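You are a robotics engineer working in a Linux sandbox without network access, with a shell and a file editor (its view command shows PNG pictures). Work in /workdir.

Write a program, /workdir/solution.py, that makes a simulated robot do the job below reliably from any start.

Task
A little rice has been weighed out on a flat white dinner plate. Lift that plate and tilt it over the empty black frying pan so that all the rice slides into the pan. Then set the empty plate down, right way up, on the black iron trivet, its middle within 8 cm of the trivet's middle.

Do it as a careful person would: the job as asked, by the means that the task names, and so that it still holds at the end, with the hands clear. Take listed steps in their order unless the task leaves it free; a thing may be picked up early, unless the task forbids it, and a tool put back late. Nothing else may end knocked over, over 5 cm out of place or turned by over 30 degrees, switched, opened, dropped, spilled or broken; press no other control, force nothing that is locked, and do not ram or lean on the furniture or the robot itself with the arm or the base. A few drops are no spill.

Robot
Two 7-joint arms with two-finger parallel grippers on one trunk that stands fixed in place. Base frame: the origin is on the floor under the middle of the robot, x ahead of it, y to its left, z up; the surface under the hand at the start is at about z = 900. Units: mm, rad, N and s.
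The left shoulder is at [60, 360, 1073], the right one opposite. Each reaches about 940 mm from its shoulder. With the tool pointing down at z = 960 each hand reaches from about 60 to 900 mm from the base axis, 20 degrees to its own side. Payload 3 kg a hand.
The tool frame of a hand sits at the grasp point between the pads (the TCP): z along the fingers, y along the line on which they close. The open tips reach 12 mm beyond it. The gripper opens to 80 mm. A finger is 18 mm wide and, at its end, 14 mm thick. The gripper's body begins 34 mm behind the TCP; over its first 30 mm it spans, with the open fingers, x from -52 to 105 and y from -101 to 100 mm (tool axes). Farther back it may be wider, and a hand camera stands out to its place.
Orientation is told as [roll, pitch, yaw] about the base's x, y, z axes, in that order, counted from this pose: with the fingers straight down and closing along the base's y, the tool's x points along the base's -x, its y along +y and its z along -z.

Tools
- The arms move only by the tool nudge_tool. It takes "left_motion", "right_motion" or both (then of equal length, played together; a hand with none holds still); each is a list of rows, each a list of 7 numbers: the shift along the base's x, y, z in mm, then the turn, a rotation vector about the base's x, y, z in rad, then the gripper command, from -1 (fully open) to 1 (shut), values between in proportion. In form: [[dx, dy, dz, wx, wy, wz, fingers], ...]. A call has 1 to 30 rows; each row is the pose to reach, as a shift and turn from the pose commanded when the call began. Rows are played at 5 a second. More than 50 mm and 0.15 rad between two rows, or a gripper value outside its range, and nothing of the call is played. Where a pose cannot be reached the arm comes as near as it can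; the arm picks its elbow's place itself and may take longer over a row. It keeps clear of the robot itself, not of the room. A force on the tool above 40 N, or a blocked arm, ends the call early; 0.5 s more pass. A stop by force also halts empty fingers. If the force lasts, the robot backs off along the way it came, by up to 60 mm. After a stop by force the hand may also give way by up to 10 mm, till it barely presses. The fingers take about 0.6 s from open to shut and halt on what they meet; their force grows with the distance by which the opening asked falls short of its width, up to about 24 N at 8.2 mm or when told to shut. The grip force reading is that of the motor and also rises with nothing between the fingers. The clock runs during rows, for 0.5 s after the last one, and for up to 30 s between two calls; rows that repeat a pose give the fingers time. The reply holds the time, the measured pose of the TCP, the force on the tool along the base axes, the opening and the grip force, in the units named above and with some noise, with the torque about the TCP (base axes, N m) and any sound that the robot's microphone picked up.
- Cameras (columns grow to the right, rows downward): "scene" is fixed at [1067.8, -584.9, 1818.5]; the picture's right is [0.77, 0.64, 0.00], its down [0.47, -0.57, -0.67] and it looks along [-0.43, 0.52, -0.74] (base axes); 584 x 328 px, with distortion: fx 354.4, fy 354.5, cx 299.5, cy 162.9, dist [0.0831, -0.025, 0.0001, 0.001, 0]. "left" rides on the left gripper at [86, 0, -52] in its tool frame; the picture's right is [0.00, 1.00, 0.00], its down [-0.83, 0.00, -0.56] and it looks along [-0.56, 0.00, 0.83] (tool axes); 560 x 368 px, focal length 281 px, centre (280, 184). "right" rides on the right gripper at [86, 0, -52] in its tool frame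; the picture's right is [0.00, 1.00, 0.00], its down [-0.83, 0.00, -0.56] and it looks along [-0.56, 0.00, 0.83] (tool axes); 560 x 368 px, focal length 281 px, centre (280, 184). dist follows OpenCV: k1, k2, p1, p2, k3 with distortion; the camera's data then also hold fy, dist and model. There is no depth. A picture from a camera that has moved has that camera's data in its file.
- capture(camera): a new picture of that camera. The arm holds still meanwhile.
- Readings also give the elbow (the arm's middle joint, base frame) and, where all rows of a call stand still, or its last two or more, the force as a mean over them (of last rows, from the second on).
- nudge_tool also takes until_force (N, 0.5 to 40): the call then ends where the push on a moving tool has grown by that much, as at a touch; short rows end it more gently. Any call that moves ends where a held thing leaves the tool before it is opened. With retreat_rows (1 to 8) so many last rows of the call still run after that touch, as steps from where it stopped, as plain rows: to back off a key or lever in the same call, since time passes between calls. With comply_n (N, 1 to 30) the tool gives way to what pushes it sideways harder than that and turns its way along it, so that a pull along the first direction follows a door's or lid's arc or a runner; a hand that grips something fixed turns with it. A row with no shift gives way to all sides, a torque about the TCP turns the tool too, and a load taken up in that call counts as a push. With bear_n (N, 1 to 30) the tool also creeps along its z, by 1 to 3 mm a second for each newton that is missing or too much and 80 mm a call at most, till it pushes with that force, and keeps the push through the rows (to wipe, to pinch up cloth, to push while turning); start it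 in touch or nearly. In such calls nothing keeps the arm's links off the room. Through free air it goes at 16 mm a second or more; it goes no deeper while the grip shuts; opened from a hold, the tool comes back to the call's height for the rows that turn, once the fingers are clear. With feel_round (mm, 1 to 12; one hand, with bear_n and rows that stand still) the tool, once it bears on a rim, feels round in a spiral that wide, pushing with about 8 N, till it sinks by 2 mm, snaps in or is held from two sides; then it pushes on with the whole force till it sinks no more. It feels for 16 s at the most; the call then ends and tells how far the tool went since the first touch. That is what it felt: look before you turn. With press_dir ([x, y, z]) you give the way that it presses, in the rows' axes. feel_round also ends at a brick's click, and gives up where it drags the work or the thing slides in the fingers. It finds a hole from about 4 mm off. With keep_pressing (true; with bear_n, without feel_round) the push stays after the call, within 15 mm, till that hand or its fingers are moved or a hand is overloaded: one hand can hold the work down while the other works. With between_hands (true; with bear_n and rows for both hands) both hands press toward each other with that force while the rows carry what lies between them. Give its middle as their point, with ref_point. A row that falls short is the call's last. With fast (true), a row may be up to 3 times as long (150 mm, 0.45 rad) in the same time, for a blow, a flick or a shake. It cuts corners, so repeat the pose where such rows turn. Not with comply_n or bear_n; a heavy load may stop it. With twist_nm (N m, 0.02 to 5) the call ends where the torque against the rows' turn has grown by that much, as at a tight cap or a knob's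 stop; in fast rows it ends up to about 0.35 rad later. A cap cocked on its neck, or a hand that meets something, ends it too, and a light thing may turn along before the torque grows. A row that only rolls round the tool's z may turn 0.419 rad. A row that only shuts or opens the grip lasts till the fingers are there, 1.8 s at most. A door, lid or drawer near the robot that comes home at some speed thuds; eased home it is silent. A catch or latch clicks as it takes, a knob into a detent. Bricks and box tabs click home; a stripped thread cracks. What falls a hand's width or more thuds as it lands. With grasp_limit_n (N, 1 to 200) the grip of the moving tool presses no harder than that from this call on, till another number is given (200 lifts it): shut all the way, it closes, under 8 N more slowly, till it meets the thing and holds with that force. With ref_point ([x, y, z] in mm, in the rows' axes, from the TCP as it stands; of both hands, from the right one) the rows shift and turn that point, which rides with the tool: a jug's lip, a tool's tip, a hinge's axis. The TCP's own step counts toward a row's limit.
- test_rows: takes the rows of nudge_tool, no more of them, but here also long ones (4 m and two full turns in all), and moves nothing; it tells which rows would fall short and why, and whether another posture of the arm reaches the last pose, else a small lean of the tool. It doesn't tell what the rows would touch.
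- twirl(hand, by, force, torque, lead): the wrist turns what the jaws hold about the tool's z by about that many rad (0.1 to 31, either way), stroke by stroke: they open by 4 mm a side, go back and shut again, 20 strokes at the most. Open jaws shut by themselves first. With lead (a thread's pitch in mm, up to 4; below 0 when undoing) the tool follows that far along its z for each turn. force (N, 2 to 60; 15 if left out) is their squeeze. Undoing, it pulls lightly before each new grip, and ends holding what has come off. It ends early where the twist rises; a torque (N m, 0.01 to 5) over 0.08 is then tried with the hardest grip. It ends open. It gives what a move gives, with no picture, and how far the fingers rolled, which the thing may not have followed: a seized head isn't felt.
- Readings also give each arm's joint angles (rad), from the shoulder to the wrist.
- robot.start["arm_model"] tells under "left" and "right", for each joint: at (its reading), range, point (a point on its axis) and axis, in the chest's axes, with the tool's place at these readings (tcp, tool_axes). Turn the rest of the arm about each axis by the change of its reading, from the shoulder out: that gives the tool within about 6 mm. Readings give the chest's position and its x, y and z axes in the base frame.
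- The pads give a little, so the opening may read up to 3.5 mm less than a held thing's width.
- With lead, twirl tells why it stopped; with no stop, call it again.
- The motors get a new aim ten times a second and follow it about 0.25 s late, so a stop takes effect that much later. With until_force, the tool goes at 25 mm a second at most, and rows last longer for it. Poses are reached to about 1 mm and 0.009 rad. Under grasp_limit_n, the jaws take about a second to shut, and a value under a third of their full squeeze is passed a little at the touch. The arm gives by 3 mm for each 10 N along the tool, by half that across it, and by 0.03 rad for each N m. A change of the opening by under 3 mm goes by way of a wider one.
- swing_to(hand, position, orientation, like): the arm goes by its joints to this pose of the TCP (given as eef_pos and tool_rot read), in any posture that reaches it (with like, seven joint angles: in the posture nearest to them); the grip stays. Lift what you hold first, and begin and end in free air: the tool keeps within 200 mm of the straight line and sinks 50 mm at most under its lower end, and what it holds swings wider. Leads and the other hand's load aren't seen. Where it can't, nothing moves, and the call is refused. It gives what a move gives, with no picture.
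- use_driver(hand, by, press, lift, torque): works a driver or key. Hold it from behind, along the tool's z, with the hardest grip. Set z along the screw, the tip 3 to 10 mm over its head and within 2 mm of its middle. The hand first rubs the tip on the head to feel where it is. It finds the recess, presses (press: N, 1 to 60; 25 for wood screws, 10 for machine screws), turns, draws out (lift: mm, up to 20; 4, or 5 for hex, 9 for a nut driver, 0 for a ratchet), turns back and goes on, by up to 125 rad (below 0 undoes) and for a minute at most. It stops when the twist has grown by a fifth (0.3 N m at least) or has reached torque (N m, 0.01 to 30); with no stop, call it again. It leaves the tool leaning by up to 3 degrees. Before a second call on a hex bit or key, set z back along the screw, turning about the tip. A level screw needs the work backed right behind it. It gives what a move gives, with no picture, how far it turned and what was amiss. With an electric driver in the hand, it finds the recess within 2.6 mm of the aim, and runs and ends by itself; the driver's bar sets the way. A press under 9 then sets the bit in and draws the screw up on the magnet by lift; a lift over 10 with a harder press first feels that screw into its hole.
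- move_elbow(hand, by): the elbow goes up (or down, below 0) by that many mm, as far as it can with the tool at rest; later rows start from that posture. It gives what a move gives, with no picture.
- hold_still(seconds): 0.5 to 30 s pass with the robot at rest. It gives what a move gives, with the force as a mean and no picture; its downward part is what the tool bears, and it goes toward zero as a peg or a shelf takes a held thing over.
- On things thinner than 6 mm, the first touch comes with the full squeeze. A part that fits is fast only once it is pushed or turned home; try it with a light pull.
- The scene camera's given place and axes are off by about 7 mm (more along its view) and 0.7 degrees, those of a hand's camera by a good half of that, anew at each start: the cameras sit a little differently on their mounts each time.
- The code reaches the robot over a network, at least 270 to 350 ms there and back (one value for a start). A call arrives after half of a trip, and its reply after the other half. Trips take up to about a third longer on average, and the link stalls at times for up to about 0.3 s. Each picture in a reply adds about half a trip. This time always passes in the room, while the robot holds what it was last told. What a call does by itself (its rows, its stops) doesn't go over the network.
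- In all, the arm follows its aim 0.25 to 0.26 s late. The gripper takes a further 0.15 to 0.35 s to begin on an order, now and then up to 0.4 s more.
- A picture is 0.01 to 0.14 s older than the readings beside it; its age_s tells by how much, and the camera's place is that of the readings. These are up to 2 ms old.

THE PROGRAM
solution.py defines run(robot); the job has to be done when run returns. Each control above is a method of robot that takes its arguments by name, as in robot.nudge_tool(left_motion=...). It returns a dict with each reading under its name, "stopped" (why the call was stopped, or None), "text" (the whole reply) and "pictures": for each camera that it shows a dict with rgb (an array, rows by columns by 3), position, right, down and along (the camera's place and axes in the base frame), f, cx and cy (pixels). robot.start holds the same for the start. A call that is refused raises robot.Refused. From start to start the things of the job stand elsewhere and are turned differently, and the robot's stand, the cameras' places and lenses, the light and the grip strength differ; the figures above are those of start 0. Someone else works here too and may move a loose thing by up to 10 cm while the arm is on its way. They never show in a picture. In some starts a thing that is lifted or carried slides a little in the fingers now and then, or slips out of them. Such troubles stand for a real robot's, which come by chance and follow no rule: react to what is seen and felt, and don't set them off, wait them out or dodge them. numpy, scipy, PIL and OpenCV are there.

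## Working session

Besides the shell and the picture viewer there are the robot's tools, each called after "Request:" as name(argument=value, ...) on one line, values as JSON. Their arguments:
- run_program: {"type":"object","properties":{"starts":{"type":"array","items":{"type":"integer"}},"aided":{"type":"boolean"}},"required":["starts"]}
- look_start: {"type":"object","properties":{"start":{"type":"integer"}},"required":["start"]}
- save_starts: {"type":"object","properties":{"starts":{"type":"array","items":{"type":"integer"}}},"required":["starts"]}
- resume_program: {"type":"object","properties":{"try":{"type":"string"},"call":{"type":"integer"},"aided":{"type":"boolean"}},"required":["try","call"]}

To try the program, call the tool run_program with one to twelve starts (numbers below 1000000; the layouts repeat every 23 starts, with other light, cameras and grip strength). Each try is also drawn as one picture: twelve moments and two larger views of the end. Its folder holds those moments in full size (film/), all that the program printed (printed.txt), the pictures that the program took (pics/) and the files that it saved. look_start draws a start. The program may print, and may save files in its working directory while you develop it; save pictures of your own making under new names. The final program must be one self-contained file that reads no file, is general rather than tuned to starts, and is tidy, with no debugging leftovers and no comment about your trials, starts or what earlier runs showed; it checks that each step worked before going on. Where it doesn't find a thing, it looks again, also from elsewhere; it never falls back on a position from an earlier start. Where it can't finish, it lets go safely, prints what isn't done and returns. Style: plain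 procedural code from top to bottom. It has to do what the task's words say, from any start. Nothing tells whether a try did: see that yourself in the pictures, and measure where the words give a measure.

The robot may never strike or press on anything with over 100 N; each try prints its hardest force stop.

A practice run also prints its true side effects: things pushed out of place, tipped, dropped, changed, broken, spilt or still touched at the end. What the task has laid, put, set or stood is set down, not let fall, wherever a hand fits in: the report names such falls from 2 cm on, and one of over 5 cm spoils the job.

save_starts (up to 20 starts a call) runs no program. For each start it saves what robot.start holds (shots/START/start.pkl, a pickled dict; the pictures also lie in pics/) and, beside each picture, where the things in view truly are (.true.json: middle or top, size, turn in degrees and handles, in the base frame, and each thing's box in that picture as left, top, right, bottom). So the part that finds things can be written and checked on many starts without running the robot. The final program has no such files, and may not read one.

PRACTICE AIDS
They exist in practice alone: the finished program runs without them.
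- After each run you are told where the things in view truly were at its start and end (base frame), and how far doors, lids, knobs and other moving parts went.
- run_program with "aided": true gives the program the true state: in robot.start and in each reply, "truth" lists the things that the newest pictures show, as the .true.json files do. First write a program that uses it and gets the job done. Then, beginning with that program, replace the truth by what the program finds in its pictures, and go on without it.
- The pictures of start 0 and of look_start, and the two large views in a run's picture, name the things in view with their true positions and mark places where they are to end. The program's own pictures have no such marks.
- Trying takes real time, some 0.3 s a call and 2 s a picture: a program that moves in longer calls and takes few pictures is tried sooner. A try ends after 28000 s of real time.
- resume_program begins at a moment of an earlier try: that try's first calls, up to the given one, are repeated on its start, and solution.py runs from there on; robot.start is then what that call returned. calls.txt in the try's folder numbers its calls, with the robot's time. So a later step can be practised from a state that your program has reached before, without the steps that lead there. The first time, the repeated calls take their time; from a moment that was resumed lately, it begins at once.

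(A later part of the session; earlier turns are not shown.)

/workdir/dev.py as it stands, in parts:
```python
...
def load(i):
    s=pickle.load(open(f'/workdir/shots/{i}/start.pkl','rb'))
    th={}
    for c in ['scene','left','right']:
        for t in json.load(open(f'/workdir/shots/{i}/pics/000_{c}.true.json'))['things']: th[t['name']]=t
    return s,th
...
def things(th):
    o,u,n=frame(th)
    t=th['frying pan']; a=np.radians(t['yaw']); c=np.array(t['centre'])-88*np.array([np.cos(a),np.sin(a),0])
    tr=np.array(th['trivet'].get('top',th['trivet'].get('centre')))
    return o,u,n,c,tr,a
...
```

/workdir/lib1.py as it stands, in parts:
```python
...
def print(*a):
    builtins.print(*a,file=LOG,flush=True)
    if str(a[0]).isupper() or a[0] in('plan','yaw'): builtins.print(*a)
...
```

```bash
cd /workdir && cat see.py && cat dev.py && cat mont.py && cat t1.py t2.py
```

```text
import cv2
import numpy as np
from scipy.optimize import least_squares

UP = np.array([0.0, 0.0, 1.0])
COUNTER = 900.0
PLATE_RADIUS, RIM_HEIGHT = 135.5, 42.5
PAN_RADIUS, PAN_HEIGHT, FLOOR_RADIUS, FLOOR_HEIGHT = 141.0, 50.0, 113.0, 5.0
TRIVET_HEIGHT = 18.0
CELL = 3.0
MAP_X, MAP_Y = np.meshgrid(np.arange(150, 1251, CELL), np.arange(-750, 751, CELL), indexing="ij")


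def heading(azimuth):
    return np.stack([np.cos(azimuth), np.sin(azimuth), np.zeros_like(azimuth)], -1)


def project(picture, points):
    """Pixel places of points of the base frame; NaN for those out of view."""
    ray = points - np.asarray(picture["position"])
    depth = ray @ np.asarray(picture["along"])
    depth = np.where(depth > 20, depth, np.nan)
    x, y = ray @ np.asarray(picture["right"]) / depth, ray @ np.asarray(picture["down"]) / depth
    if picture.get("dist") is not None:
        k1, k2, p1, p2, k3 = picture["dist"]
        r2 = np.where(x * x + y * y < 1.6, x * x + y * y, np.nan)
        gain = 1 + k1 * r2 + k2 * r2 ** 2 + k3 * r2 ** 3
        x, y = x * gain + 2 * p1 * x * y + p2 * (r2 + 2 * x * x), y * gain + 2 * p2 * x * y + p1 * (r2 + 2 * y * y)
    return np.stack([picture["cx"] + picture["f"] * x, picture["cy"] + picture.get("fy", picture["f"]) * y], -1)


def sample(image, pixels):
    """Values of the image at a two-dimensional array of pixel places, and which of them lie inside it."""
    pixels = np.nan_to_num(pixels, nan=-9.0).clip(-9, 9999).astype(np.float32)
    inside = (pixels > 1).all(-1) & (pixels[..., 0] < image.shape[1] - 2) & (pixels[..., 1] < image.shape[0] - 2)
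    return cv2.remap(image, pixels[..., 0], pixels[..., 1], cv2.INTER_LINEAR, borderMode=cv2.BORDER_REPLICATE), inside


def grey(picture):
    return np.asarray(picture["rgb"], np.float32).mean(2)


def blur(image, mm):
    return cv2.GaussianBlur(image, (0, 0), mm / CELL)


def top_view(picture, height):
    """Log brightness of the level plane at this height on the map grid, and where it is in view."""
    pixels = project(picture, np.stack([MAP_X, MAP_Y, np.full_like(MAP_X, height)], -1))
    view, seen = sample(cv2.GaussianBlur(grey(picture), (0, 0), 0.6), pixels)
    return np.log(view + 8), seen.astype(np.float32)


def disc_grid(radius):
    steps = CELL * np.arange(-int(radius / CELL), int(radius / CELL) + 1)
    return np.meshgrid(steps, steps, indexing="ij")


def ring_mean(image, inner, outer):
    radius = np.hypot(*disc_grid(outer))
    kernel = ((radius >= inner) & (radius <= outer)).astype(np.float32)
    return cv2.filter2D(image, -1, kernel / kernel.sum(), borderType=cv2.BORDER_CONSTANT)


def circle_votes(view, seen, radius, softness, order):
    """How well the edges round each place run along a circle: order 1 bright inside, order 2 either way."""
    smooth = blur(view, 2.5)
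    slope = cv2.Sobel(smooth, -1, 0, 1) + 1j * cv2.Sobel(smooth, -1, 1, 0)
    slope = (slope / np.hypot(np.abs(slope), softness)) ** order * seen
    x, y = disc_grid(radius + 24)
    line, band = (np.exp(-0.5 * ((np.hypot(x, y) - radius) / width) ** 2) for width in (3.0, 10.0))
    kernel = (line / line.sum() - band / band.sum()) * (-np.exp(1j * np.arctan2(y, x))) ** order
    return sum(cv2.filter2D(part(slope).astype(np.float32), -1, part(kernel), borderType=cv2.BORDER_CONSTANT)
               for part in (np.real, np.imag))


def speckle(view):
    """Near 1 on the granite, near 0 on smooth things."""
    return np.minimum(np.abs(blur(view, 2.0) - blur(view, 6.0)) / 0.04, 1.0)


def best_place(score):
    index = np.unravel_index(score.argmax(), score.shape)
    return np.array([MAP_X[index], MAP_Y[index], 0.0]), float(score[index])


def plate_map(picture):
    view, seen = top_view(picture, COUNTER + RIM_HEIGHT)
    white = (view > np.log(np.median(grey(picture)) + 8) + 0.35) * seen
    return circle_votes(view, seen, PLATE_RADIUS, 0.5, 1) * ring_mean(white, 0, 125)


def pan_map(picture):
    view, seen = top_view(picture, COUNTER + PAN_HEIGHT)
    rim = circle_votes(view, seen, PAN_RADIUS, 0.12, 2)
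    smooth = ring_mean((1 - speckle(view)) * seen, 0, 130)
    floor = circle_votes(*top_view(picture, COUNTER + FLOOR_HEIGHT), FLOOR_RADIUS, 0.12, 1)
    return np.sqrt(rim.clip(0) * floor.clip(0)) * smooth


def trivet_map(picture):
    view, seen = top_view(picture, COUNTER + TRIVET_HEIGHT)
    detail = (view - blur(view, 9.0)) * seen
    detail /= np.sqrt(blur(detail ** 2, 12.0)) + 0.02
    x, y = disc_grid(99)
    radius, score = np.hypot(x, y), 0.0
    for turn in np.arange(0, np.pi, np.pi / 30):
        bars = np.cos((x * np.cos(turn) + y * np.sin(turn)) * 2 * np.pi / 20.3)
        pattern = np.where(radius < 76, bars, np.where(radius < 95, np.cos((radius - 85) * np.pi / 10), 0.0))
        score = np.maximum(score, cv2.filter2D(detail, -1, pattern / np.abs(pattern).sum(), borderType=cv2.BORDER_CONSTANT))
    return score


def rim_points(centre, normal):
    first = np.cross(normal, [0.0, 1.0, 0.3])
    first /= np.linalg.norm(first)
    angles = np.arange(120)[:, None] * np.pi / 60
    return centre + PLATE_RADIUS * (np.cos(angles) * first + np.sin(angles) * np.cross(normal, first))


def rim_edges(picture, rim, reach):
    """For each rim point: the nearest bright-to-dark edge in the picture, its outward direction and its contrast."""
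    pixels = project(picture, rim)
    outward = (np.roll(pixels, -1, 0) - np.roll(pixels, 1, 0)) @ [[0, 1], [-1, 0]]
    outward *= (np.sign(np.sum(outward * (pixels - project(picture, rim.mean(0))), 1)) / np.linalg.norm(outward, axis=1))[:, None]
    steps = np.arange(-reach - 1, reach + 1.1, 0.25)
    profile, inside = sample(cv2.GaussianBlur(grey(picture), (0, 0), 0.7), pixels[:, None] + steps[:, None] * outward[:, None])
    drop = profile[:, :-8] - profile[:, 8:]
    contrast = drop.max(1) / (profile.max(1) + 8) * inside.all(1)
    return pixels + steps[4:-4][drop.argmax(1)][:, None] * outward, outward, contrast


def fit_rim(picture, rim_of, guess, reach):
    """Adjust the numbers that rim_of takes till its rim lies on the plate's outline; also the share that does."""
    for width in (reach, 3):
        edges, outward, contrast = rim_edges(picture, rim_of(guess), width)
        good = contrast > 0.12
        if good.sum() < 30:
            return guess, 0.0
        fit = least_squares(lambda values: np.nan_to_num(np.sum((project(picture, rim_of(values)) - edges) * outward, 1)[good]),
                            guess, loss="cauchy", f_scale=0.5)
        guess = fit.x
    return guess, float(np.sum(np.abs(fit.fun) < 1.0) / len(edges))


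def counter_edge(picture, plate):
    """Azimuth from the counter's front edge inward, how far the plate's middle is from that edge, and a score."""
    view, seen = top_view(picture, COUNTER)
    grain = blur(speckle(view), 6.0)
    along, across = np.meshgrid(np.r_[-420:-150:6, 150:420:6], np.arange(-260, -40, CELL))
    best = (0.0, 0.0, 0.0)
    for azimuth in np.arctan2(plate[1], plate[0]) + np.radians(np.arange(-85, 86)):
        points = plate + across[..., None] * heading(azimuth) + along[..., None] * heading(azimuth + np.pi / 2)
        cells = np.stack([points[..., 1] - MAP_Y[0, 0], points[..., 0] - MAP_X[0, 0]], -1) / CELL
        value, weight = sample(grain, cells)[0], sample(seen, cells)[0]
        step = ((value[8:] - value[:-8]) * weight[8:] * weight[:-8]).mean(1)
        if step.max() > best[2]:
            best = (azimuth, -across[4 + step.argmax(), 0], step.max())
    return best
import json,pickle,numpy as np,cv2
from scipy.spatial.transform import Rotation as Rot
from PIL import Image
def load(i):
    s=pickle.load(open(f'/workdir/shots/{i}/start.pkl','rb'))
    th={}
    for c in ['scene','left','right']:
        for t in json.load(open(f'/workdir/shots/{i}/pics/000_{c}.true.json'))['things']: th[t['name']]=t
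    return s,th
def loadpic(path):
    p=json.load(open(path[:-4]+'.json'))
    for k in ['position','right','down','along']: p[k]=np.array(p[k])
    p['rgb']=np.array(Image.open(path).convert('RGB'))
    return p
def project(p,P):
    d=np.asarray(P,float)-p['position']
    z=d@p['along']; x=d@p['right']/z; y=d@p['down']/z
    if 'dist' in p and p['dist'] is not None:
        k1,k2,p1,p2,k3=p['dist']; r2=x*x+y*y; g=1+k1*r2+k2*r2**2+k3*r2**3
        x,y=x*g+2*p1*x*y+p2*(r2+2*x*x), y*g+p1*(r2+2*y*y)+2*p2*x*y
    return np.stack([p['cx']+p['f']*x,p['cy']+p.get('fy',p['f'])*y],-1)
def frame(th):
    t=th['dinner plate']; a=np.radians(t['yaw']+90)
    n=np.array([np.cos(a),np.sin(a),0]); u=np.array([-n[1],n[0],0])
    return np.array(t['centre'][:2]+[0.]),u,n
def ortho(p,o,u,n,z,ur=(-600,500),nr=(-250,450),res=1.0):
    U,N=np.meshgrid(np.arange(ur[1],ur[0],-res),np.arange(nr[1],nr[0],-res))
    P=o+U[...,None]*u+N[...,None]*n+np.array([0,0,z])
    q=project(p,P).astype(np.float32)
    return cv2.remap(p['rgb'],q[...,0],q[...,1],cv2.INTER_CUBIC)
def things(th):
    o,u,n=frame(th)
    t=th['frying pan']; a=np.radians(t['yaw']); c=np.array(t['centre'])-88*np.array([np.cos(a),np.sin(a),0])
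    tr=np.array(th['trivet'].get('top',th['trivet'].get('centre')))
    return o,u,n,c,tr,a
class Arm:
    def __init__(s,start,hand):
        m=start['arm_model'][hand]; s.at=np.array(m['at']); s.rng=np.array(m['range'])
        C=np.array(start['chest axes']).T; c=np.array(start['chest position'])
        s.pt=np.array(m['point'])@C.T+c; s.ax=np.array(m['axis'])@C.T; s.ax/=np.linalg.norm(s.ax,axis=1)[:,None]
        s.tcp=C@m['tcp']+c; s.R=C@np.array(m['tool_axes']).T
    def fk(s,q):
        R=np.eye(3); t=np.zeros(3); P=[];A=[]
        for i in range(7):
            P.append(R@s.pt[i]+t); A.append(R@s.ax[i])
            Ri=Rot.from_rotvec(s.ax[i]*(q[i]-s.at[i])).as_matrix()
            t=t+R@(s.pt[i]-Ri@s.pt[i]); R=R@Ri
        return R@s.tcp+t,R@s.R,np.array(P),np.array(A)
    def ik(s,p,R,q0,it=100,m=0.0):
        q=np.array(q0,float)
        for k in range(it):
            x,Rx,P,A=s.fk(q)
            e=np.r_[(p-x)/300,Rot.from_matrix(R@Rx.T).as_rotvec()]
            if np.abs(e).max()<1e-4: break
            J=np.vstack([np.cross(A,x-P).T/300,A.T])
            free=np.ones(7)
            for _ in range(3):
                Jf=J*free
                dq=Jf.T@np.linalg.solve(Jf@Jf.T+1e-3*np.eye(6),e)
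                bad=((q+dq<s.rng[:,0]+m)|(q+dq>s.rng[:,1]-m))&(free>0)&((q<=s.rng[:,0]+m+1e-6)|(q>=s.rng[:,1]-m-1e-6))
                if not bad.any(): break
                free[bad]=0
            dq*=min(1,0.3/max(1e-9,np.abs(dq).max()))
            q=np.clip(q+dq,s.rng[:,0]+m,s.rng[:,1]-m)
        return q,np.linalg.norm(e[:3])*300,np.linalg.norm(e[3:])
def toolR(az,pitch,side):
    z=np.array([np.cos(az)*np.cos(pitch),np.sin(az)*np.cos(pitch),-np.sin(pitch)])
    x=side*np.array([-np.sin(az),np.cos(az),0])
    return np.stack([x,np.cross(z,x),z],1)
import sys,glob
from PIL import Image,ImageDraw
def mont(fs,out,cols=3,sc=1.0):
    W=Image.new('RGB',(int(584*sc)*cols,int(368*sc)*((len(fs)+cols-1)//cols)))
    for j,f in enumerate(fs):
        im=Image.open(f).convert('RGB'); im=im.resize((int(im.width*sc),int(im.height*sc)),Image.BICUBIC); ImageDraw.Draw(im).text((5,5),f[-28:],fill='yellow')
        W.paste(im,(int(584*sc)*(j%cols),int(368*sc)*(j//cols)))
    W.save(out)
if __name__=='__main__': mont(sys.argv[3:],'/workdir/m0.png',int(sys.argv[1]),float(sys.argv[2]))
from dev import load,things
from see import *
import time,sys
np.set_printoptions(precision=2,suppress=True,linewidth=200)
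def judge(score,true,R=100):
    d=np.hypot(MAP_X-true[0],MAP_Y-true[1]); p,v=best_place(np.where(d<50,score,-9)); q,w=best_place(np.where(d>=R,score,-9))
    return v,w,np.linalg.norm((p-true)[:2])
res={}; fit={}; edge={}
for i in range(40):
    s,th=load(i); o,u,n,c,tr,a=things(th)
    for cam in('scene','left','right'):
        p=s['pictures'][cam]
        A=plate_map(p); B=pan_map(p)*(np.hypot(MAP_X-o[0],MAP_Y-o[1])>200)
        for k,m,t in(('plate',A,o),('pan',B,c)): res.setdefault((k,cam),[]).append(judge(m,t))
        g=best_place(A)[0]
        x,q=fit_rim(p,lambda v:rim_points(np.r_[v,941.5],UP),g[:2],4); y,q2=fit_rim(p,lambda v:rim_points(v,UP),np.r_[x,941.5],3)
        fit.setdefault(cam,[]).append([*(x-o[:2]),q,*(y-o-941.5*UP),q2])
        t0=time.time(); e=counter_edge(p,g); dt=time.time()-t0
        edge.setdefault(cam,[]).append([np.degrees(e[0]-np.arctan2(n[1],n[0])),e[1],e[2]])
for k,v in res.items():
    v=np.array(v); print(k,'true',np.percentile(v[:,0],[0,10,50,100]),'false',np.percentile(v[:,1],[50,90,100]),'err',np.percentile(v[v[:,0]>v[:,1],2],[50,90,100]) if (v[:,0]>v[:,1]).any() else '')
for k,v in fit.items(): v=np.array(v); print(k,'mean',v.mean(0),'std',v.std(0),'min',v.min(0),'max',v.max(0))
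print(dt)
for k,v in edge.items(): v=np.array(v); print(k,'\n',v.T.round(2))
from dev import load,things,loadpic
from see import *
import glob,os
np.set_printoptions(precision=2,suppress=True,linewidth=200)
def judge(score,true,R=100):
    d=np.hypot(MAP_X-true[0],MAP_Y-true[1]); p,v=best_place(np.where(d<50,score,-9)); q,w=best_place(np.where((d>=R)&(d<250),score,-9))
    return f'{v:.2f}/{w:.2f}/{np.linalg.norm((p-true)[:2]):.0f}'
for d in ['012_start0','012_start5']+[f'013_start{i}' for i in (1,6,7,8,9,10,11,12)]:
    i=int(d.split('start')[1]); s,th=load(i); o,u,n,c,tr,a=things(th)
    h,e=('right','left') if i==5 else ('left','right')
    E=[loadpic(f) for f in sorted(glob.glob(f'runs/{d}/pics/*{e}.png'))[1:]]; H=[loadpic(f) for f in sorted(glob.glob(f'runs/{d}/pics/*{h}.png'))[1:]]
    print(d,'pan',[judge(pan_map(p),c) for p in E[:3]],'trivet eye',[judge(trivet_map(p),tr) for p in E[2:3]],'hand',[judge(trivet_map(p),tr) for p in H[:1]+H[2:4]])
    p=H[0]; g,v=best_place(plate_map(p)); x,q=fit_rim(p,lambda v:rim_points(np.r_[v,942.5],UP),g[:2],6); y,q2=fit_rim(p,lambda v:rim_points(v,UP),np.r_[x,942.5],3)
    print('     near plate',round(v,2),np.array([(np.r_[x,0]-o)@u,(np.r_[x,0]-o)@n,q]),np.array([(y-o)@u,(y-o)@n,y[2],q2]))
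```

```bash
cd /workdir && ls runs runs/013_start1 runs/013_start1/pics && cat runs/013_start1/log.txt && cat shots/0/pics/000_scene.true.json
```

```text
runs:
003_start0
004_start0
005_start0
006_start0
007_start0
008_start1
008_start2
008_start3
008_start4
009_start0
009_start5
010_start0
011_start0
012_start0
012_start5
012_start7
013_start1
013_start10
013_start11
013_start12
013_start6
013_start7
013_start8
013_start9

runs/013_start1:
calls.txt
film
film.png
log.txt
pics
printed.txt
solution.py

runs/013_start1/pics:
000_left.json
000_left.png
000_right.json
000_right.png
000_scene.json
000_scene.png
002_right.json
002_right.png
005_left.json
005_left.png
007_left.json
007_left.png
017_right.json
017_right.png
026_right.json
026_right.png
030_right.json
030_right.png
032_right.json
032_right.png
040_right.json
040_right.png
043_right.json
043_right.png
045_left.json
045_left.png
049_left.json
049_left.png
050_right.json
050_right.png
058_right.json
058_right.png
061_left.json
061_left.png
swing   t  3.4 z 1340 pit  90 Fz -1.4 T  0.00 w 80.1 f  0.1 | tilt   0 dist 737.9 droop  -8 side-476 [ 0.7 -0.6 -0.7  1.8 -0.1  1.8 -1.4]
swing   t  7.8 z 1080 pit  12 Fz  0.8 T -0.05 w 80.0 f  0.0 | tilt   0 dist 250.1 droop  33 side   2 [ 0.1 -0.3 -0.   2.6  2.2  0.8 -0.9]
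go      t 10.5 z  951 pit  12 Fz  0.0 T  0.01 w 15.4 f  0.2 | tilt   0 dist 156.4 droop   4 side  -1 [ 0.2  0.1  0.   2.5  2.4  1.  -1.2]
go      t 13.7 z  943 pit  12 Fz -0.4 T -0.02 w 15.4 f  0.2 | tilt   0 dist 116.4 droop   2 side  -0 [ 0.2  0.2  0.   2.4  2.4  0.9 -1.2]
go      t 15.3 z  942 pit  12 Fz -0.2 T -0.06 w  2.5 f 23.3 | tilt   1 dist 116.7 droop   1 side  -0 [ 0.2  0.2  0.   2.4  2.4  0.9 -1.2]
pull    t 17.6 z  942 pit  12 Fz  0.6 T -0.01 w  2.5 f 23.0 | tilt   1 dist 116.3 droop   1 side   0 [ 0.1  0.2 -0.   2.5  2.3  1.  -1.2]
go      t 19.6 z  941 pit  12 Fz -1.0 T -0.00 w 17.5 f  0.0 | tilt   0 dist 116.2 droop   1 side   0 [ 0.1  0.2 -0.   2.5  2.3  1.  -1.2]
go      t 21.0 z  936 pit   3 Fz -0.2 T -0.01 w 17.5 f  0.2 | tilt   0 dist 111.0 droop   8 side   1 [ 0.1  0.3 -0.   2.5  2.4  1.2 -1.3]
go      t 22.7 z  933 pit   3 Fz -0.2 T  0.01 w 17.5 f  0.0 | tilt   0 dist 101.8 droop   7 side   1 [ 0.1  0.3 -0.   2.5  2.4  1.2 -1.3]
shut    t 24.5 z  933 pit   4 Fz  1.5 T -0.46 w  7.6 f 23.4 | tilt   3 dist 102.1 droop   3 side   0 [ 0.1  0.3 -0.   2.5  2.4  1.2 -1.3]
lift    t 27.7 z  972 pit  -3 Fz -5.9 T -0.71 w  9.8 f 22.5 | tilt   8 dist 109.2 droop  22 side   0 [ 0.1  0.2 -0.   2.5  2.4  1.3 -1.3]
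up      t 30.4 z 1098 pit  -6 Fz -7.1 T -0.67 w 10.2 f 23.3 | tilt   7 dist 109.1 droop  24 side   0 [ 0.1 -0.1  0.   2.5  2.4  1.1 -1.1]
plan 104 62 35
over    t 35.4 z 1100 pit  -6 Fz -6.1 T -0.66 w 10.7 f 22.5 | tilt   8 dist 109.2 droop  25 side   0 [ 0.1  0.5  0.1  1.8  1.5  1.8 -0.7]
tilt    t 39.5 z 1117 pit  45 Fz -5.4 T -0.46 w  7.3 f 22.7 | tilt  49 dist 110.1 droop  15 side   1 [ 0.4  0.2  0.   1.8  0.8  1.2 -0.3]
pour    t 45.3 z 1174 pit 104 Fz -7.0 T  0.06 w  2.4 f 23.1 | tilt  91 dist 117.5 droop  -0 side   0 [ 0.9  0.6  0.1  0.9 -0.3  1.7  0.5]
shake   t 48.2 z 1174 pit 104 Fz -6.2 T  0.28 w  2.9 f 22.5 | tilt  88 dist 123.1 droop  -2 side   1 [ 0.9  0.6  0.1  0.9 -0.3  1.7  0.5]
back    t 50.6 z 1171 pit  94 Fz -6.6 T -0.01 w  1.6 f 23.1 | tilt  83 dist 123.7 droop   2 side   1 [ 0.7  0.3  0.1  1.3 -0.1  1.5  0.4]
feel    t 52.6 z 1160 pit  94 Fz -6.1 T  0.03 w  1.6 f 23.4 | tilt  83 dist 123.8 droop   2 side   0 [ 0.7  0.3  0.1  1.4 -0.1  1.5  0.4]
       ["stopped in row 6 (left hand): the force on the tool changed by as much as was asked; the commanded pose now lies on the row's line, as far along as the tool got"]
RESEAT
loose   t 54.4 z 1160 pit  94 Fz  0.4 T -0.01 w 12.0 f  1.2 | tilt  82 dist 125.1 droop   3 side   1 [ 0.7  0.3  0.1  1.4 -0.1  1.5  0.4]
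deeper  t 56.4 z 1150 pit  94 Fz -0.1 T  0.00 w 11.9 f  0.5 | tilt  82 dist 114.9 droop   3 side   1 [ 0.7  0.3  0.1  1.4 -0.1  1.4  0.4]
       ["stopped in row 5 (left hand): the force on the tool changed by as much as was asked; the commanded pose now lies on the row's line, as far along as the tool got"]
shut    t 58.0 z 1150 pit  94 Fz -0.2 T  0.01 w  2.8 f 23.1 | tilt  83 dist 115.5 droop   2 side   2 [ 0.7  0.3  0.1  1.4 -0.1  1.4  0.4]
level   t 63.7 z 1100 pit  -6 Fz -6.5 T -0.72 w  9.9 f 23.2 | tilt   8 dist 116.8 droop  25 side   2 [ 0.1  0.5  0.1  1.8  1.5  1.8 -0.7]
back    t 68.5 z 1099 pit  -6 Fz -6.0 T -0.71 w 10.7 f 22.4 | tilt  10 dist 116.2 droop  27 side   3 [ 0.  -0.1  0.1  2.5  2.4  1.1 -1.1]
yaw 0
trivet  t 72.8 z 1083 pit  -6 Fz -5.8 T -0.68 w 10.9 f 23.0 | tilt  10 dist 115.8 droop  27 side   3 [-0.1  0.6 -0.1  1.7  2.1  1.2 -0.8]
down    t 77.0 z  948 pit   6 Fz -4.7 T -0.41 w  4.0 f 22.8 | tilt   3 dist 117.8 droop   9 side   2 [-0.1  0.8 -0.2  1.6  2.   1.2 -0.8]
touch   t 79.3 z  939 pit   7 Fz -2.2 T -0.41 w  2.7 f 23.2 | tilt   0 dist 118.2 droop   5 side   2 [-0.1  0.8 -0.2  1.6  2.   1.2 -0.8]
       ["stopped in row 7 (left hand): the force on the tool changed by as much as was asked; the commanded pose now lies on the row's line, as far along as the tool got"]
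open    t 80.9 z  939 pit   7 Fz -0.9 T  0.01 w 17.7 f  0.1 | tilt   0 dist 118.2 droop   5 side   2 [-0.1  0.8 -0.2  1.6  2.   1.2 -0.8]
out     t 83.0 z  947 pit   7 Fz -0.6 T -0.01 w 17.7 f  0.1 | tilt   0 dist 163.0 droop   7 side   2 [-0.1  0.7 -0.2  1.7  2.   1.2 -0.8]
clear   t 85.4 z 1096 pit   7 Fz  0.5 T -0.00 w 17.7 f  0.1 | tilt   0 dist 239.1 droop  44 side   2 [-0.1  0.4 -0.2  1.8  1.8  1.1 -0.6]
go      t 88.6 z 1118 pit  47 Fz -0.2 T -0.02 w 17.7 f  0.0 | tilt   0 dist 198.6 droop  42 side  55 [ 0.   1.1 -0.4  0.4  1.   1.2  0.5]
       ['left hand out of reach, approached as far as the arm can: row 8 (row 8: the arm is stretched; short by 3.0 mm and 0.017 rad)']
OFF [  7. -10.   0.]
{"time_s": 0.0, "things": [{"name": "dinner plate", "centre": [663.0, 115.0, 930.0], "size": [270.0, 266.0, 25.0], "yaw": -135.0, "tilt": 0, "foot_top_z": [918.0, 943.0], "box": [304, 134, 386, 194]}, {"name": "frying pan", "centre": [543.0, -246.0, 943.0], "size": [456.0, 280.0, 86.0], "yaw": -45.0, "tilt": 0, "foot_top_z": [900.0, 986.0], "handles": [[656.0, -359.0, 964.0]], "box": [194, 155, 286, 284]}, {"name": "trivet", "top": [870.0, 347.0, 918.0], "size": [122.0, 122.0], "yaw": 92.0}, {"name": "kitchen scale", "centre": [651.0, 127.0, 909.0], "size": [170.0, 220.0, 18.0], "yaw": -135.0, "tilt": 0, "foot_top_z": [900.0, 918.0]}]}
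```

View /workdir/start0/pics/000_scene.png

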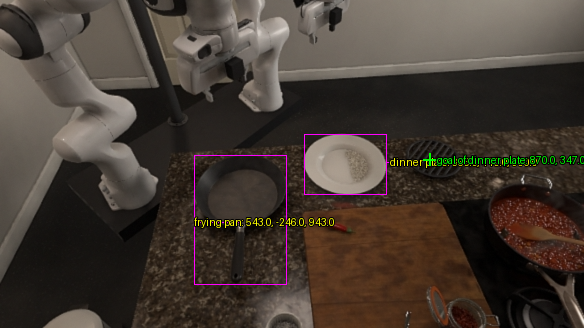

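```bash
cd /workdir && python3 mont.py 3 1.0 runs/013_start1/pics/{002_right,005_left,007_left,017_right,026_right,030_right,032_right,043_right,045_left,049_left,050_right,058_right}.png
```

```text
(no output)
```

View /workdir/m0.png

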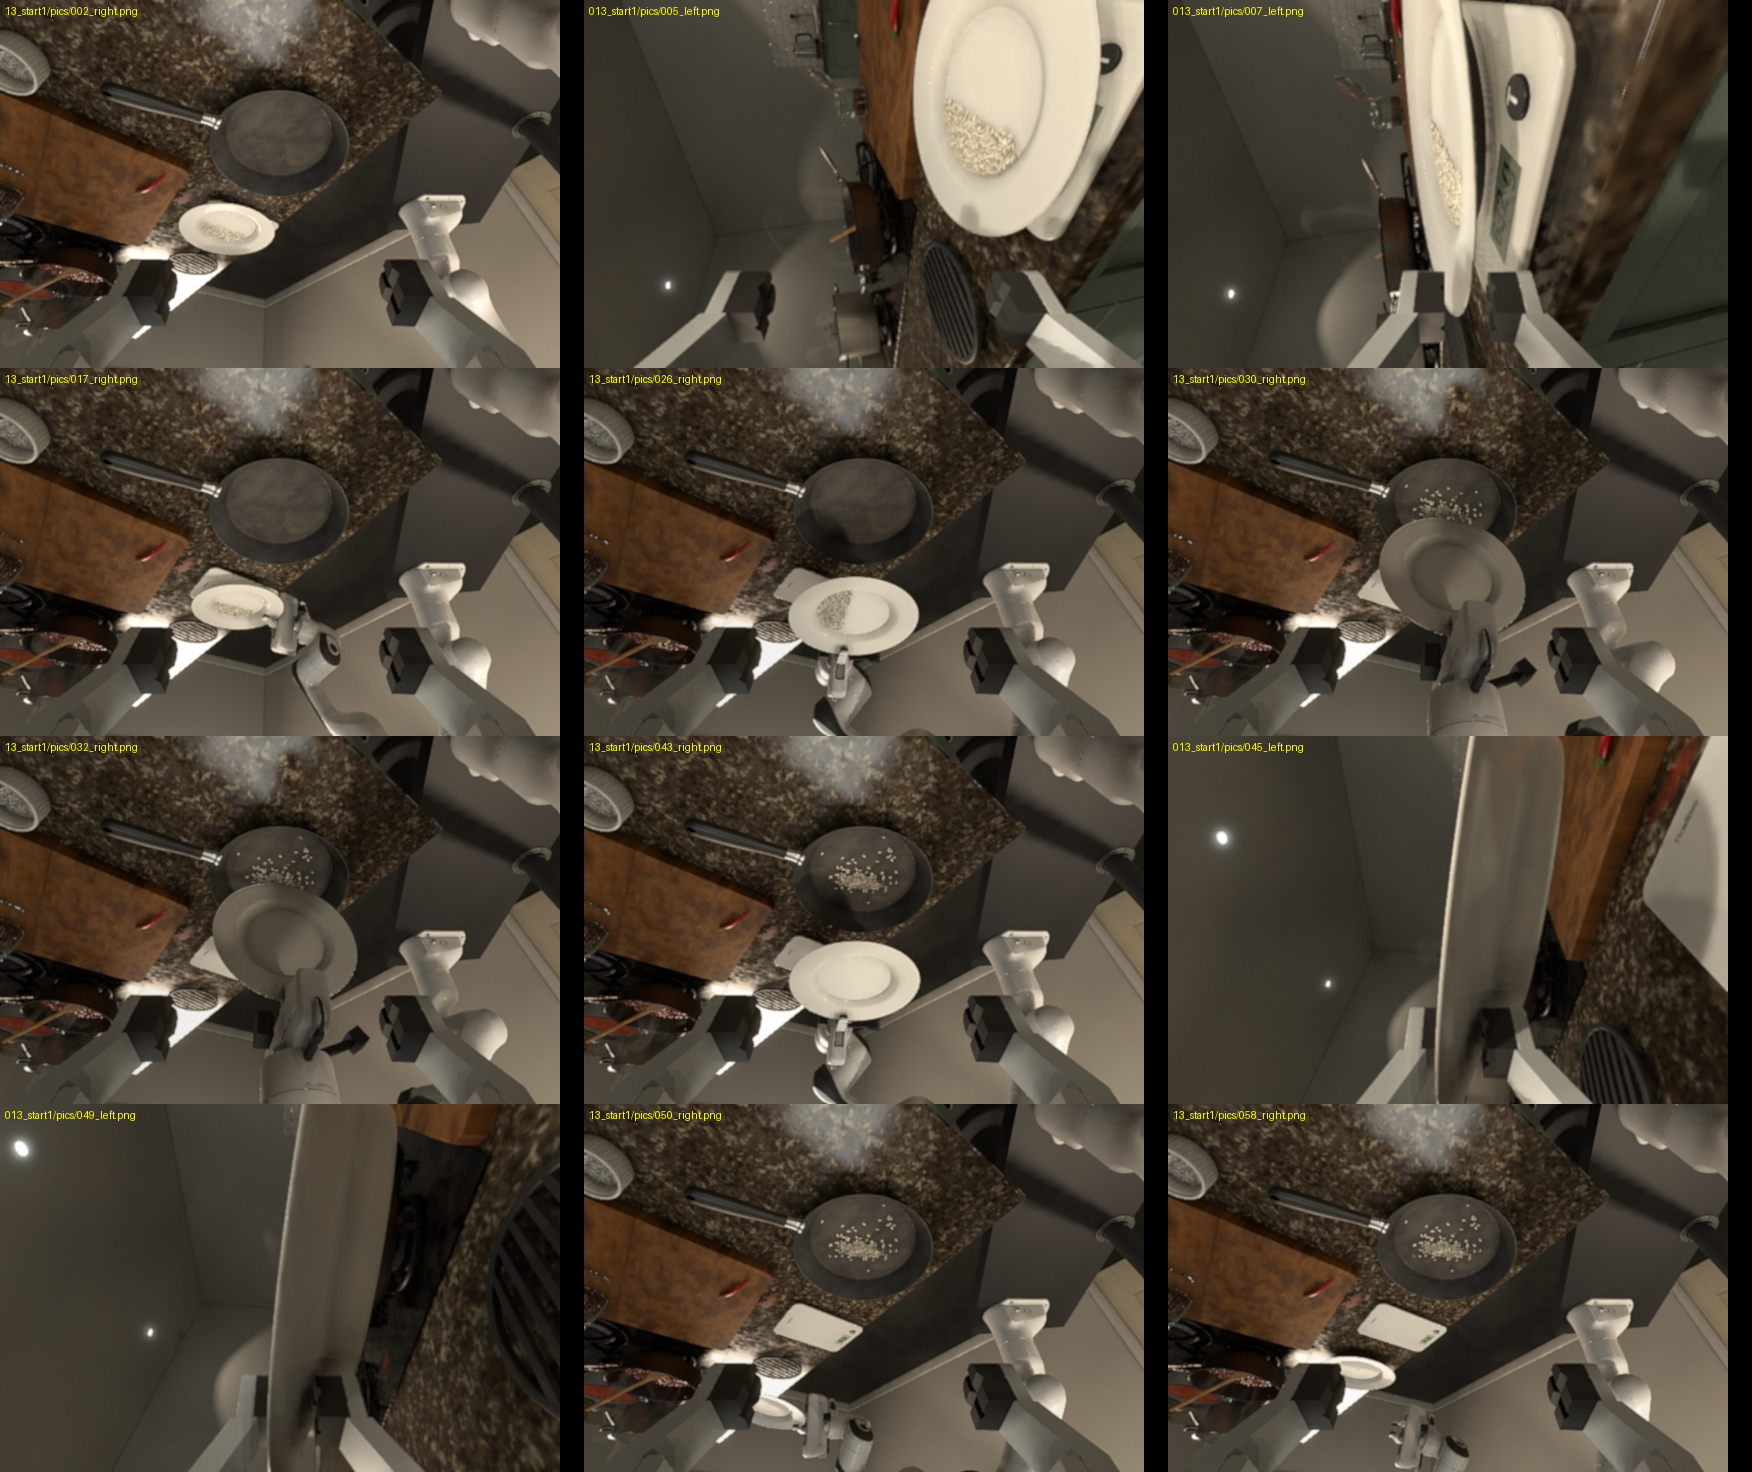

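```bash
cd /workdir && ls runs/012_start0/pics runs/012_start5/pics runs/009_start0/pics runs/013_start7/pics | grep -v json | tr '\n' ' '; python3 - <<'E'
from dev import *
np.set_printoptions(precision=0,suppress=True,linewidth=200)
for i in range(23):
    s,th=load(i); o,u,n,c,tr,a=things(th)
    print(i,'o',o[:2],'pan',c[:2],np.array([(c-o)@u,(c-o)@n]),'handle',round(np.degrees(a)),'tr',tr[:2],np.array([(tr-o)@u,(tr-o)@n]),'L',np.array(s['left_eef_pos']),'R',np.array(s['right_eef_pos']),'chest',np.array(s['chest position']), 'scene',np.array(s['pictures']['scene']['position']))
E
```

```text
runs/009_start0/pics: 000_left.png 000_right.png 000_scene.png 002_right.png 005_left.png 019_right.png 022_right.png 026_right.png 029_right.png 033_left.png 034_scene.png  runs/012_start0/pics: 000_left.png 000_right.png 000_scene.png 002_right.png 005_left.png 007_left.png 018_right.png 024_right.png 029_right.png 031_right.png 037_right.png 039_left.png 043_left.png 044_right.png 052_left.png 053_right.png  runs/012_start5/pics: 000_left.png 000_right.png 000_scene.png 002_left.png 005_right.png 007_right.png 017_left.png 024_left.png 029_left.png 031_left.png 037_left.png 039_right.png 045_right.png 046_left.png 054_right.png 055_left.png  runs/013_start7/pics: 000_left.png 000_right.png 000_scene.png 002_right.png 005_left.png 007_left.png 017_right.png 029_right.png 033_right.png 035_right.png 043_right.png 0 o [663. 115.] pan [ 481. -184.] [-340.   82.] handle -45 tr [870. 347.] [310. -18.] L [ 459.  237. 1278.] R [ 493. -175. 1329.] chest [   0.   -0. 1073.] scene [1068. -585. 1818.]
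1 o [699.  79.] pan [ 498. -200.] [-340.   55.] handle -40 tr [907. 312.] [312. -18.] L [ 506.  290. 1261.] R [ 502. -143. 1264.] chest [   0.    0. 1073.] scene [1544.  -94. 1602.]
2 o [663. 115.] pan [ 422. -227.] [-412.   71.] handle -63 tr [868. 313.] [285.   5.] L [ 505.  339. 1239.] R [ 504. -136. 1331.] chest [   0.   -0. 1073.] scene [ 1312. -1034.  1812.]
3 o [663. 115.] pan [ 489. -164.] [-320.   74.] handle -136 tr [900. 390.] [362. -27.] L [ 528.  395. 1230.] R [ 543. -153. 1242.] chest [   0.    0. 1073.] scene [1209. -440. 1783.]
4 o [663. 115.] pan [ 493. -258.] [-384.  144.] handle 134 tr [905. 331.] [324.  18.] L [ 598.  301. 1292.] R [ 458. -160. 1295.] chest [   0.   -0. 1073.] scene [1312. -240. 1810.]
5 o [588. 150.] pan [ 651. -318.] [-468.   63.] handle -6 tr [532. 426.] [276. -56.] L [ 436.  287. 1326.] R [ 565. -132. 1274.] chest [  -0.    0. 1073.] scene [1304. -502. 1781.]
6 o [663. 115.] pan [ 481. -184.] [-340.   82.] handle -45 tr [940. 354.] [365.  27.] L [ 444.  267. 1330.] R [ 477.  -88. 1305.] chest [  -0.   -0. 1073.] scene [1514.  144. 1673.]
7 o [699.  79.] pan [ 460. -333.] [-460.  122.] handle 143 tr [896. 312.] [304. -25.] L [ 466.  246. 1232.] R [ 569. -264. 1228.] chest [   0.   -0. 1073.] scene [1266. -698. 2132.]
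8 o [699. 150.] pan [ 454. -183.] [-409.   63.] handle -32 tr [937. 421.] [360. -23.] L [ 483.  289. 1271.] R [ 504. -110. 1329.] chest [  -0.   -0. 1073.] scene [ 896. -647. 1908.]
9 o [663. 115.] pan [ 481. -184.] [-340.   82.] handle -45 tr [905. 362.] [346.  -4.] L [ 494.  352. 1314.] R [ 474. -103. 1279.] chest [  -0.    0. 1073.] scene [1441.  848. 1886.]
10 o [734. 115.] pan [ 552. -184.] [-340.   82.] handle -45 tr [919. 325.] [279. -18.] L [ 448.  270. 1317.] R [ 544. -153. 1282.] chest [   0.    0. 1073.] scene [ 975.  735. 1738.]
11 o [663. 115.] pan [ 403. -127.] [-355.  -13.] handle -66 tr [882. 317.] [298.  12.] L [ 489.  369. 1299.] R [ 572. -115. 1267.] chest [   0.    0. 1073.] scene [1013.  608. 1838.]
12 o [663.  44.] pan [ 451. -207.] [-327.   27.] handle -130 tr [878. 294.] [329. -25.] L [ 575.  288. 1324.] R [ 610. -186. 1228.] chest [   0.    0. 1073.] scene [1339.  835. 1864.]
13 o [663. 115.] pan [ 405. -212.] [-414.   49.] handle -62 tr [857. 311.] [276.  -1.] L [ 565.  274. 1260.] R [ 499. -161. 1329.] chest [   0.    0. 1073.] scene [1286. -649. 1680.]
14 o [663. 115.] pan [ 428. -199.] [-388.   56.] handle -33 tr [897. 322.] [312.  19.] L [ 596.  277. 1272.] R [ 537. -126. 1227.] chest [  -0.   -0. 1073.] scene [1523. -502. 2076.]
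15 o [663. 115.] pan [ 418. -112.] [-334.  -13.] handle -127 tr [894. 328.] [314.  13.] L [ 587.  332. 1268.] R [ 546.  -90. 1259.] chest [   0.   -0. 1073.] scene [1165.  628. 1702.]
16 o [734. 115.] pan [ 552. -184.] [-340.   82.] handle -45 tr [973. 331.] [322.  16.] L [ 435.  215. 1329.] R [ 471. -116. 1323.] chest [  -0.   -0. 1073.] scene [1453. -435. 1620.]
17 o [699.  79.] pan [ 516. -219.] [-340.   81.] handle -45 tr [924. 275.] [298.  21.] L [ 455.  282. 1289.] R [ 607. -151. 1232.] chest [   0.    0. 1073.] scene [1301.  -98. 1895.]
18 o [699.  79.] pan [ 470. -171.] [-339.   15.] handle -139 tr [910. 272.] [286.  13.] L [ 572.  293. 1321.] R [ 617. -186. 1251.] chest [  -0.   -0. 1073.] scene [1338.  265. 1720.]
19 o [663. 115.] pan [ 481. -184.] [-340.   82.] handle -45 tr [858. 366.] [315. -40.] L [ 455.  338. 1255.] R [ 523. -181. 1247.] chest [   0.   -0. 1073.] scene [ 828.  855. 1668.]
20 o [699.  79.] pan [ 458. -288.] [-430.   89.] handle -43 tr [866. 301.] [275. -39.] L [ 586.  265. 1241.] R [ 525. -233. 1268.] chest [  -0.    0. 1073.] scene [ 911. -795. 1816.]
21 o [734. 115.] pan [ 468. -202.] [-412.   36.] handle -31 tr [984. 356.] [347.   6.] L [ 549.  318. 1260.] R [ 542. -186. 1278.] chest [   0.   -0. 1073.] scene [ 998.  775. 1758.]
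22 o [734. 115.] pan [ 518. -160.] [-347.   42.] handle -57 tr [955. 349.] [322.  -9.] L [ 500.  236. 1287.] R [ 476.  -92. 1330.] chest [   0.    0. 1073.] scene [1148. -386. 1958.]
```

```bash
cd /workdir && cat > z1.py <<'E'
import sys,cv2,numpy as np
from PIL import Image,ImageDraw
def crops(items,out,cols=4,S=110,k=4):
    W=Image.new('RGB',(2*S*k//2*cols,2*S*k//2*((len(items)+cols-1)//cols)))
    for j,(f,x,y) in enumerate(items):
        im=Image.open(f).convert('RGB').crop((x-S,y-S,x+S,y+S)).resize((S*k,S*k),Image.BICUBIC); ImageDraw.Draw(im).text((5,5),f[-30:],fill='yellow')
        W.paste(im,(S*k*(j%cols),S*k*(j//cols)))
    W.save(out)
if __name__=='__main__':
    R='runs/'
    crops([(R+'009_start0/pics/029_right.png',280,200),(R+'012_start0/pics/029_right.png',280,200),(R+'012_start0/pics/031_right.png',280,200),(R+'012_start0/pics/037_right.png',280,230),
    (R+'012_start5/pics/024_left.png',280,200),(R+'012_start5/pics/031_left.png',280,200),(R+'012_start5/pics/037_left.png',280,200),(R+'013_start7/pics/035_right.png',280,200)],'m0.png')
E
python3 z1.py
```

```text
(no output)
```

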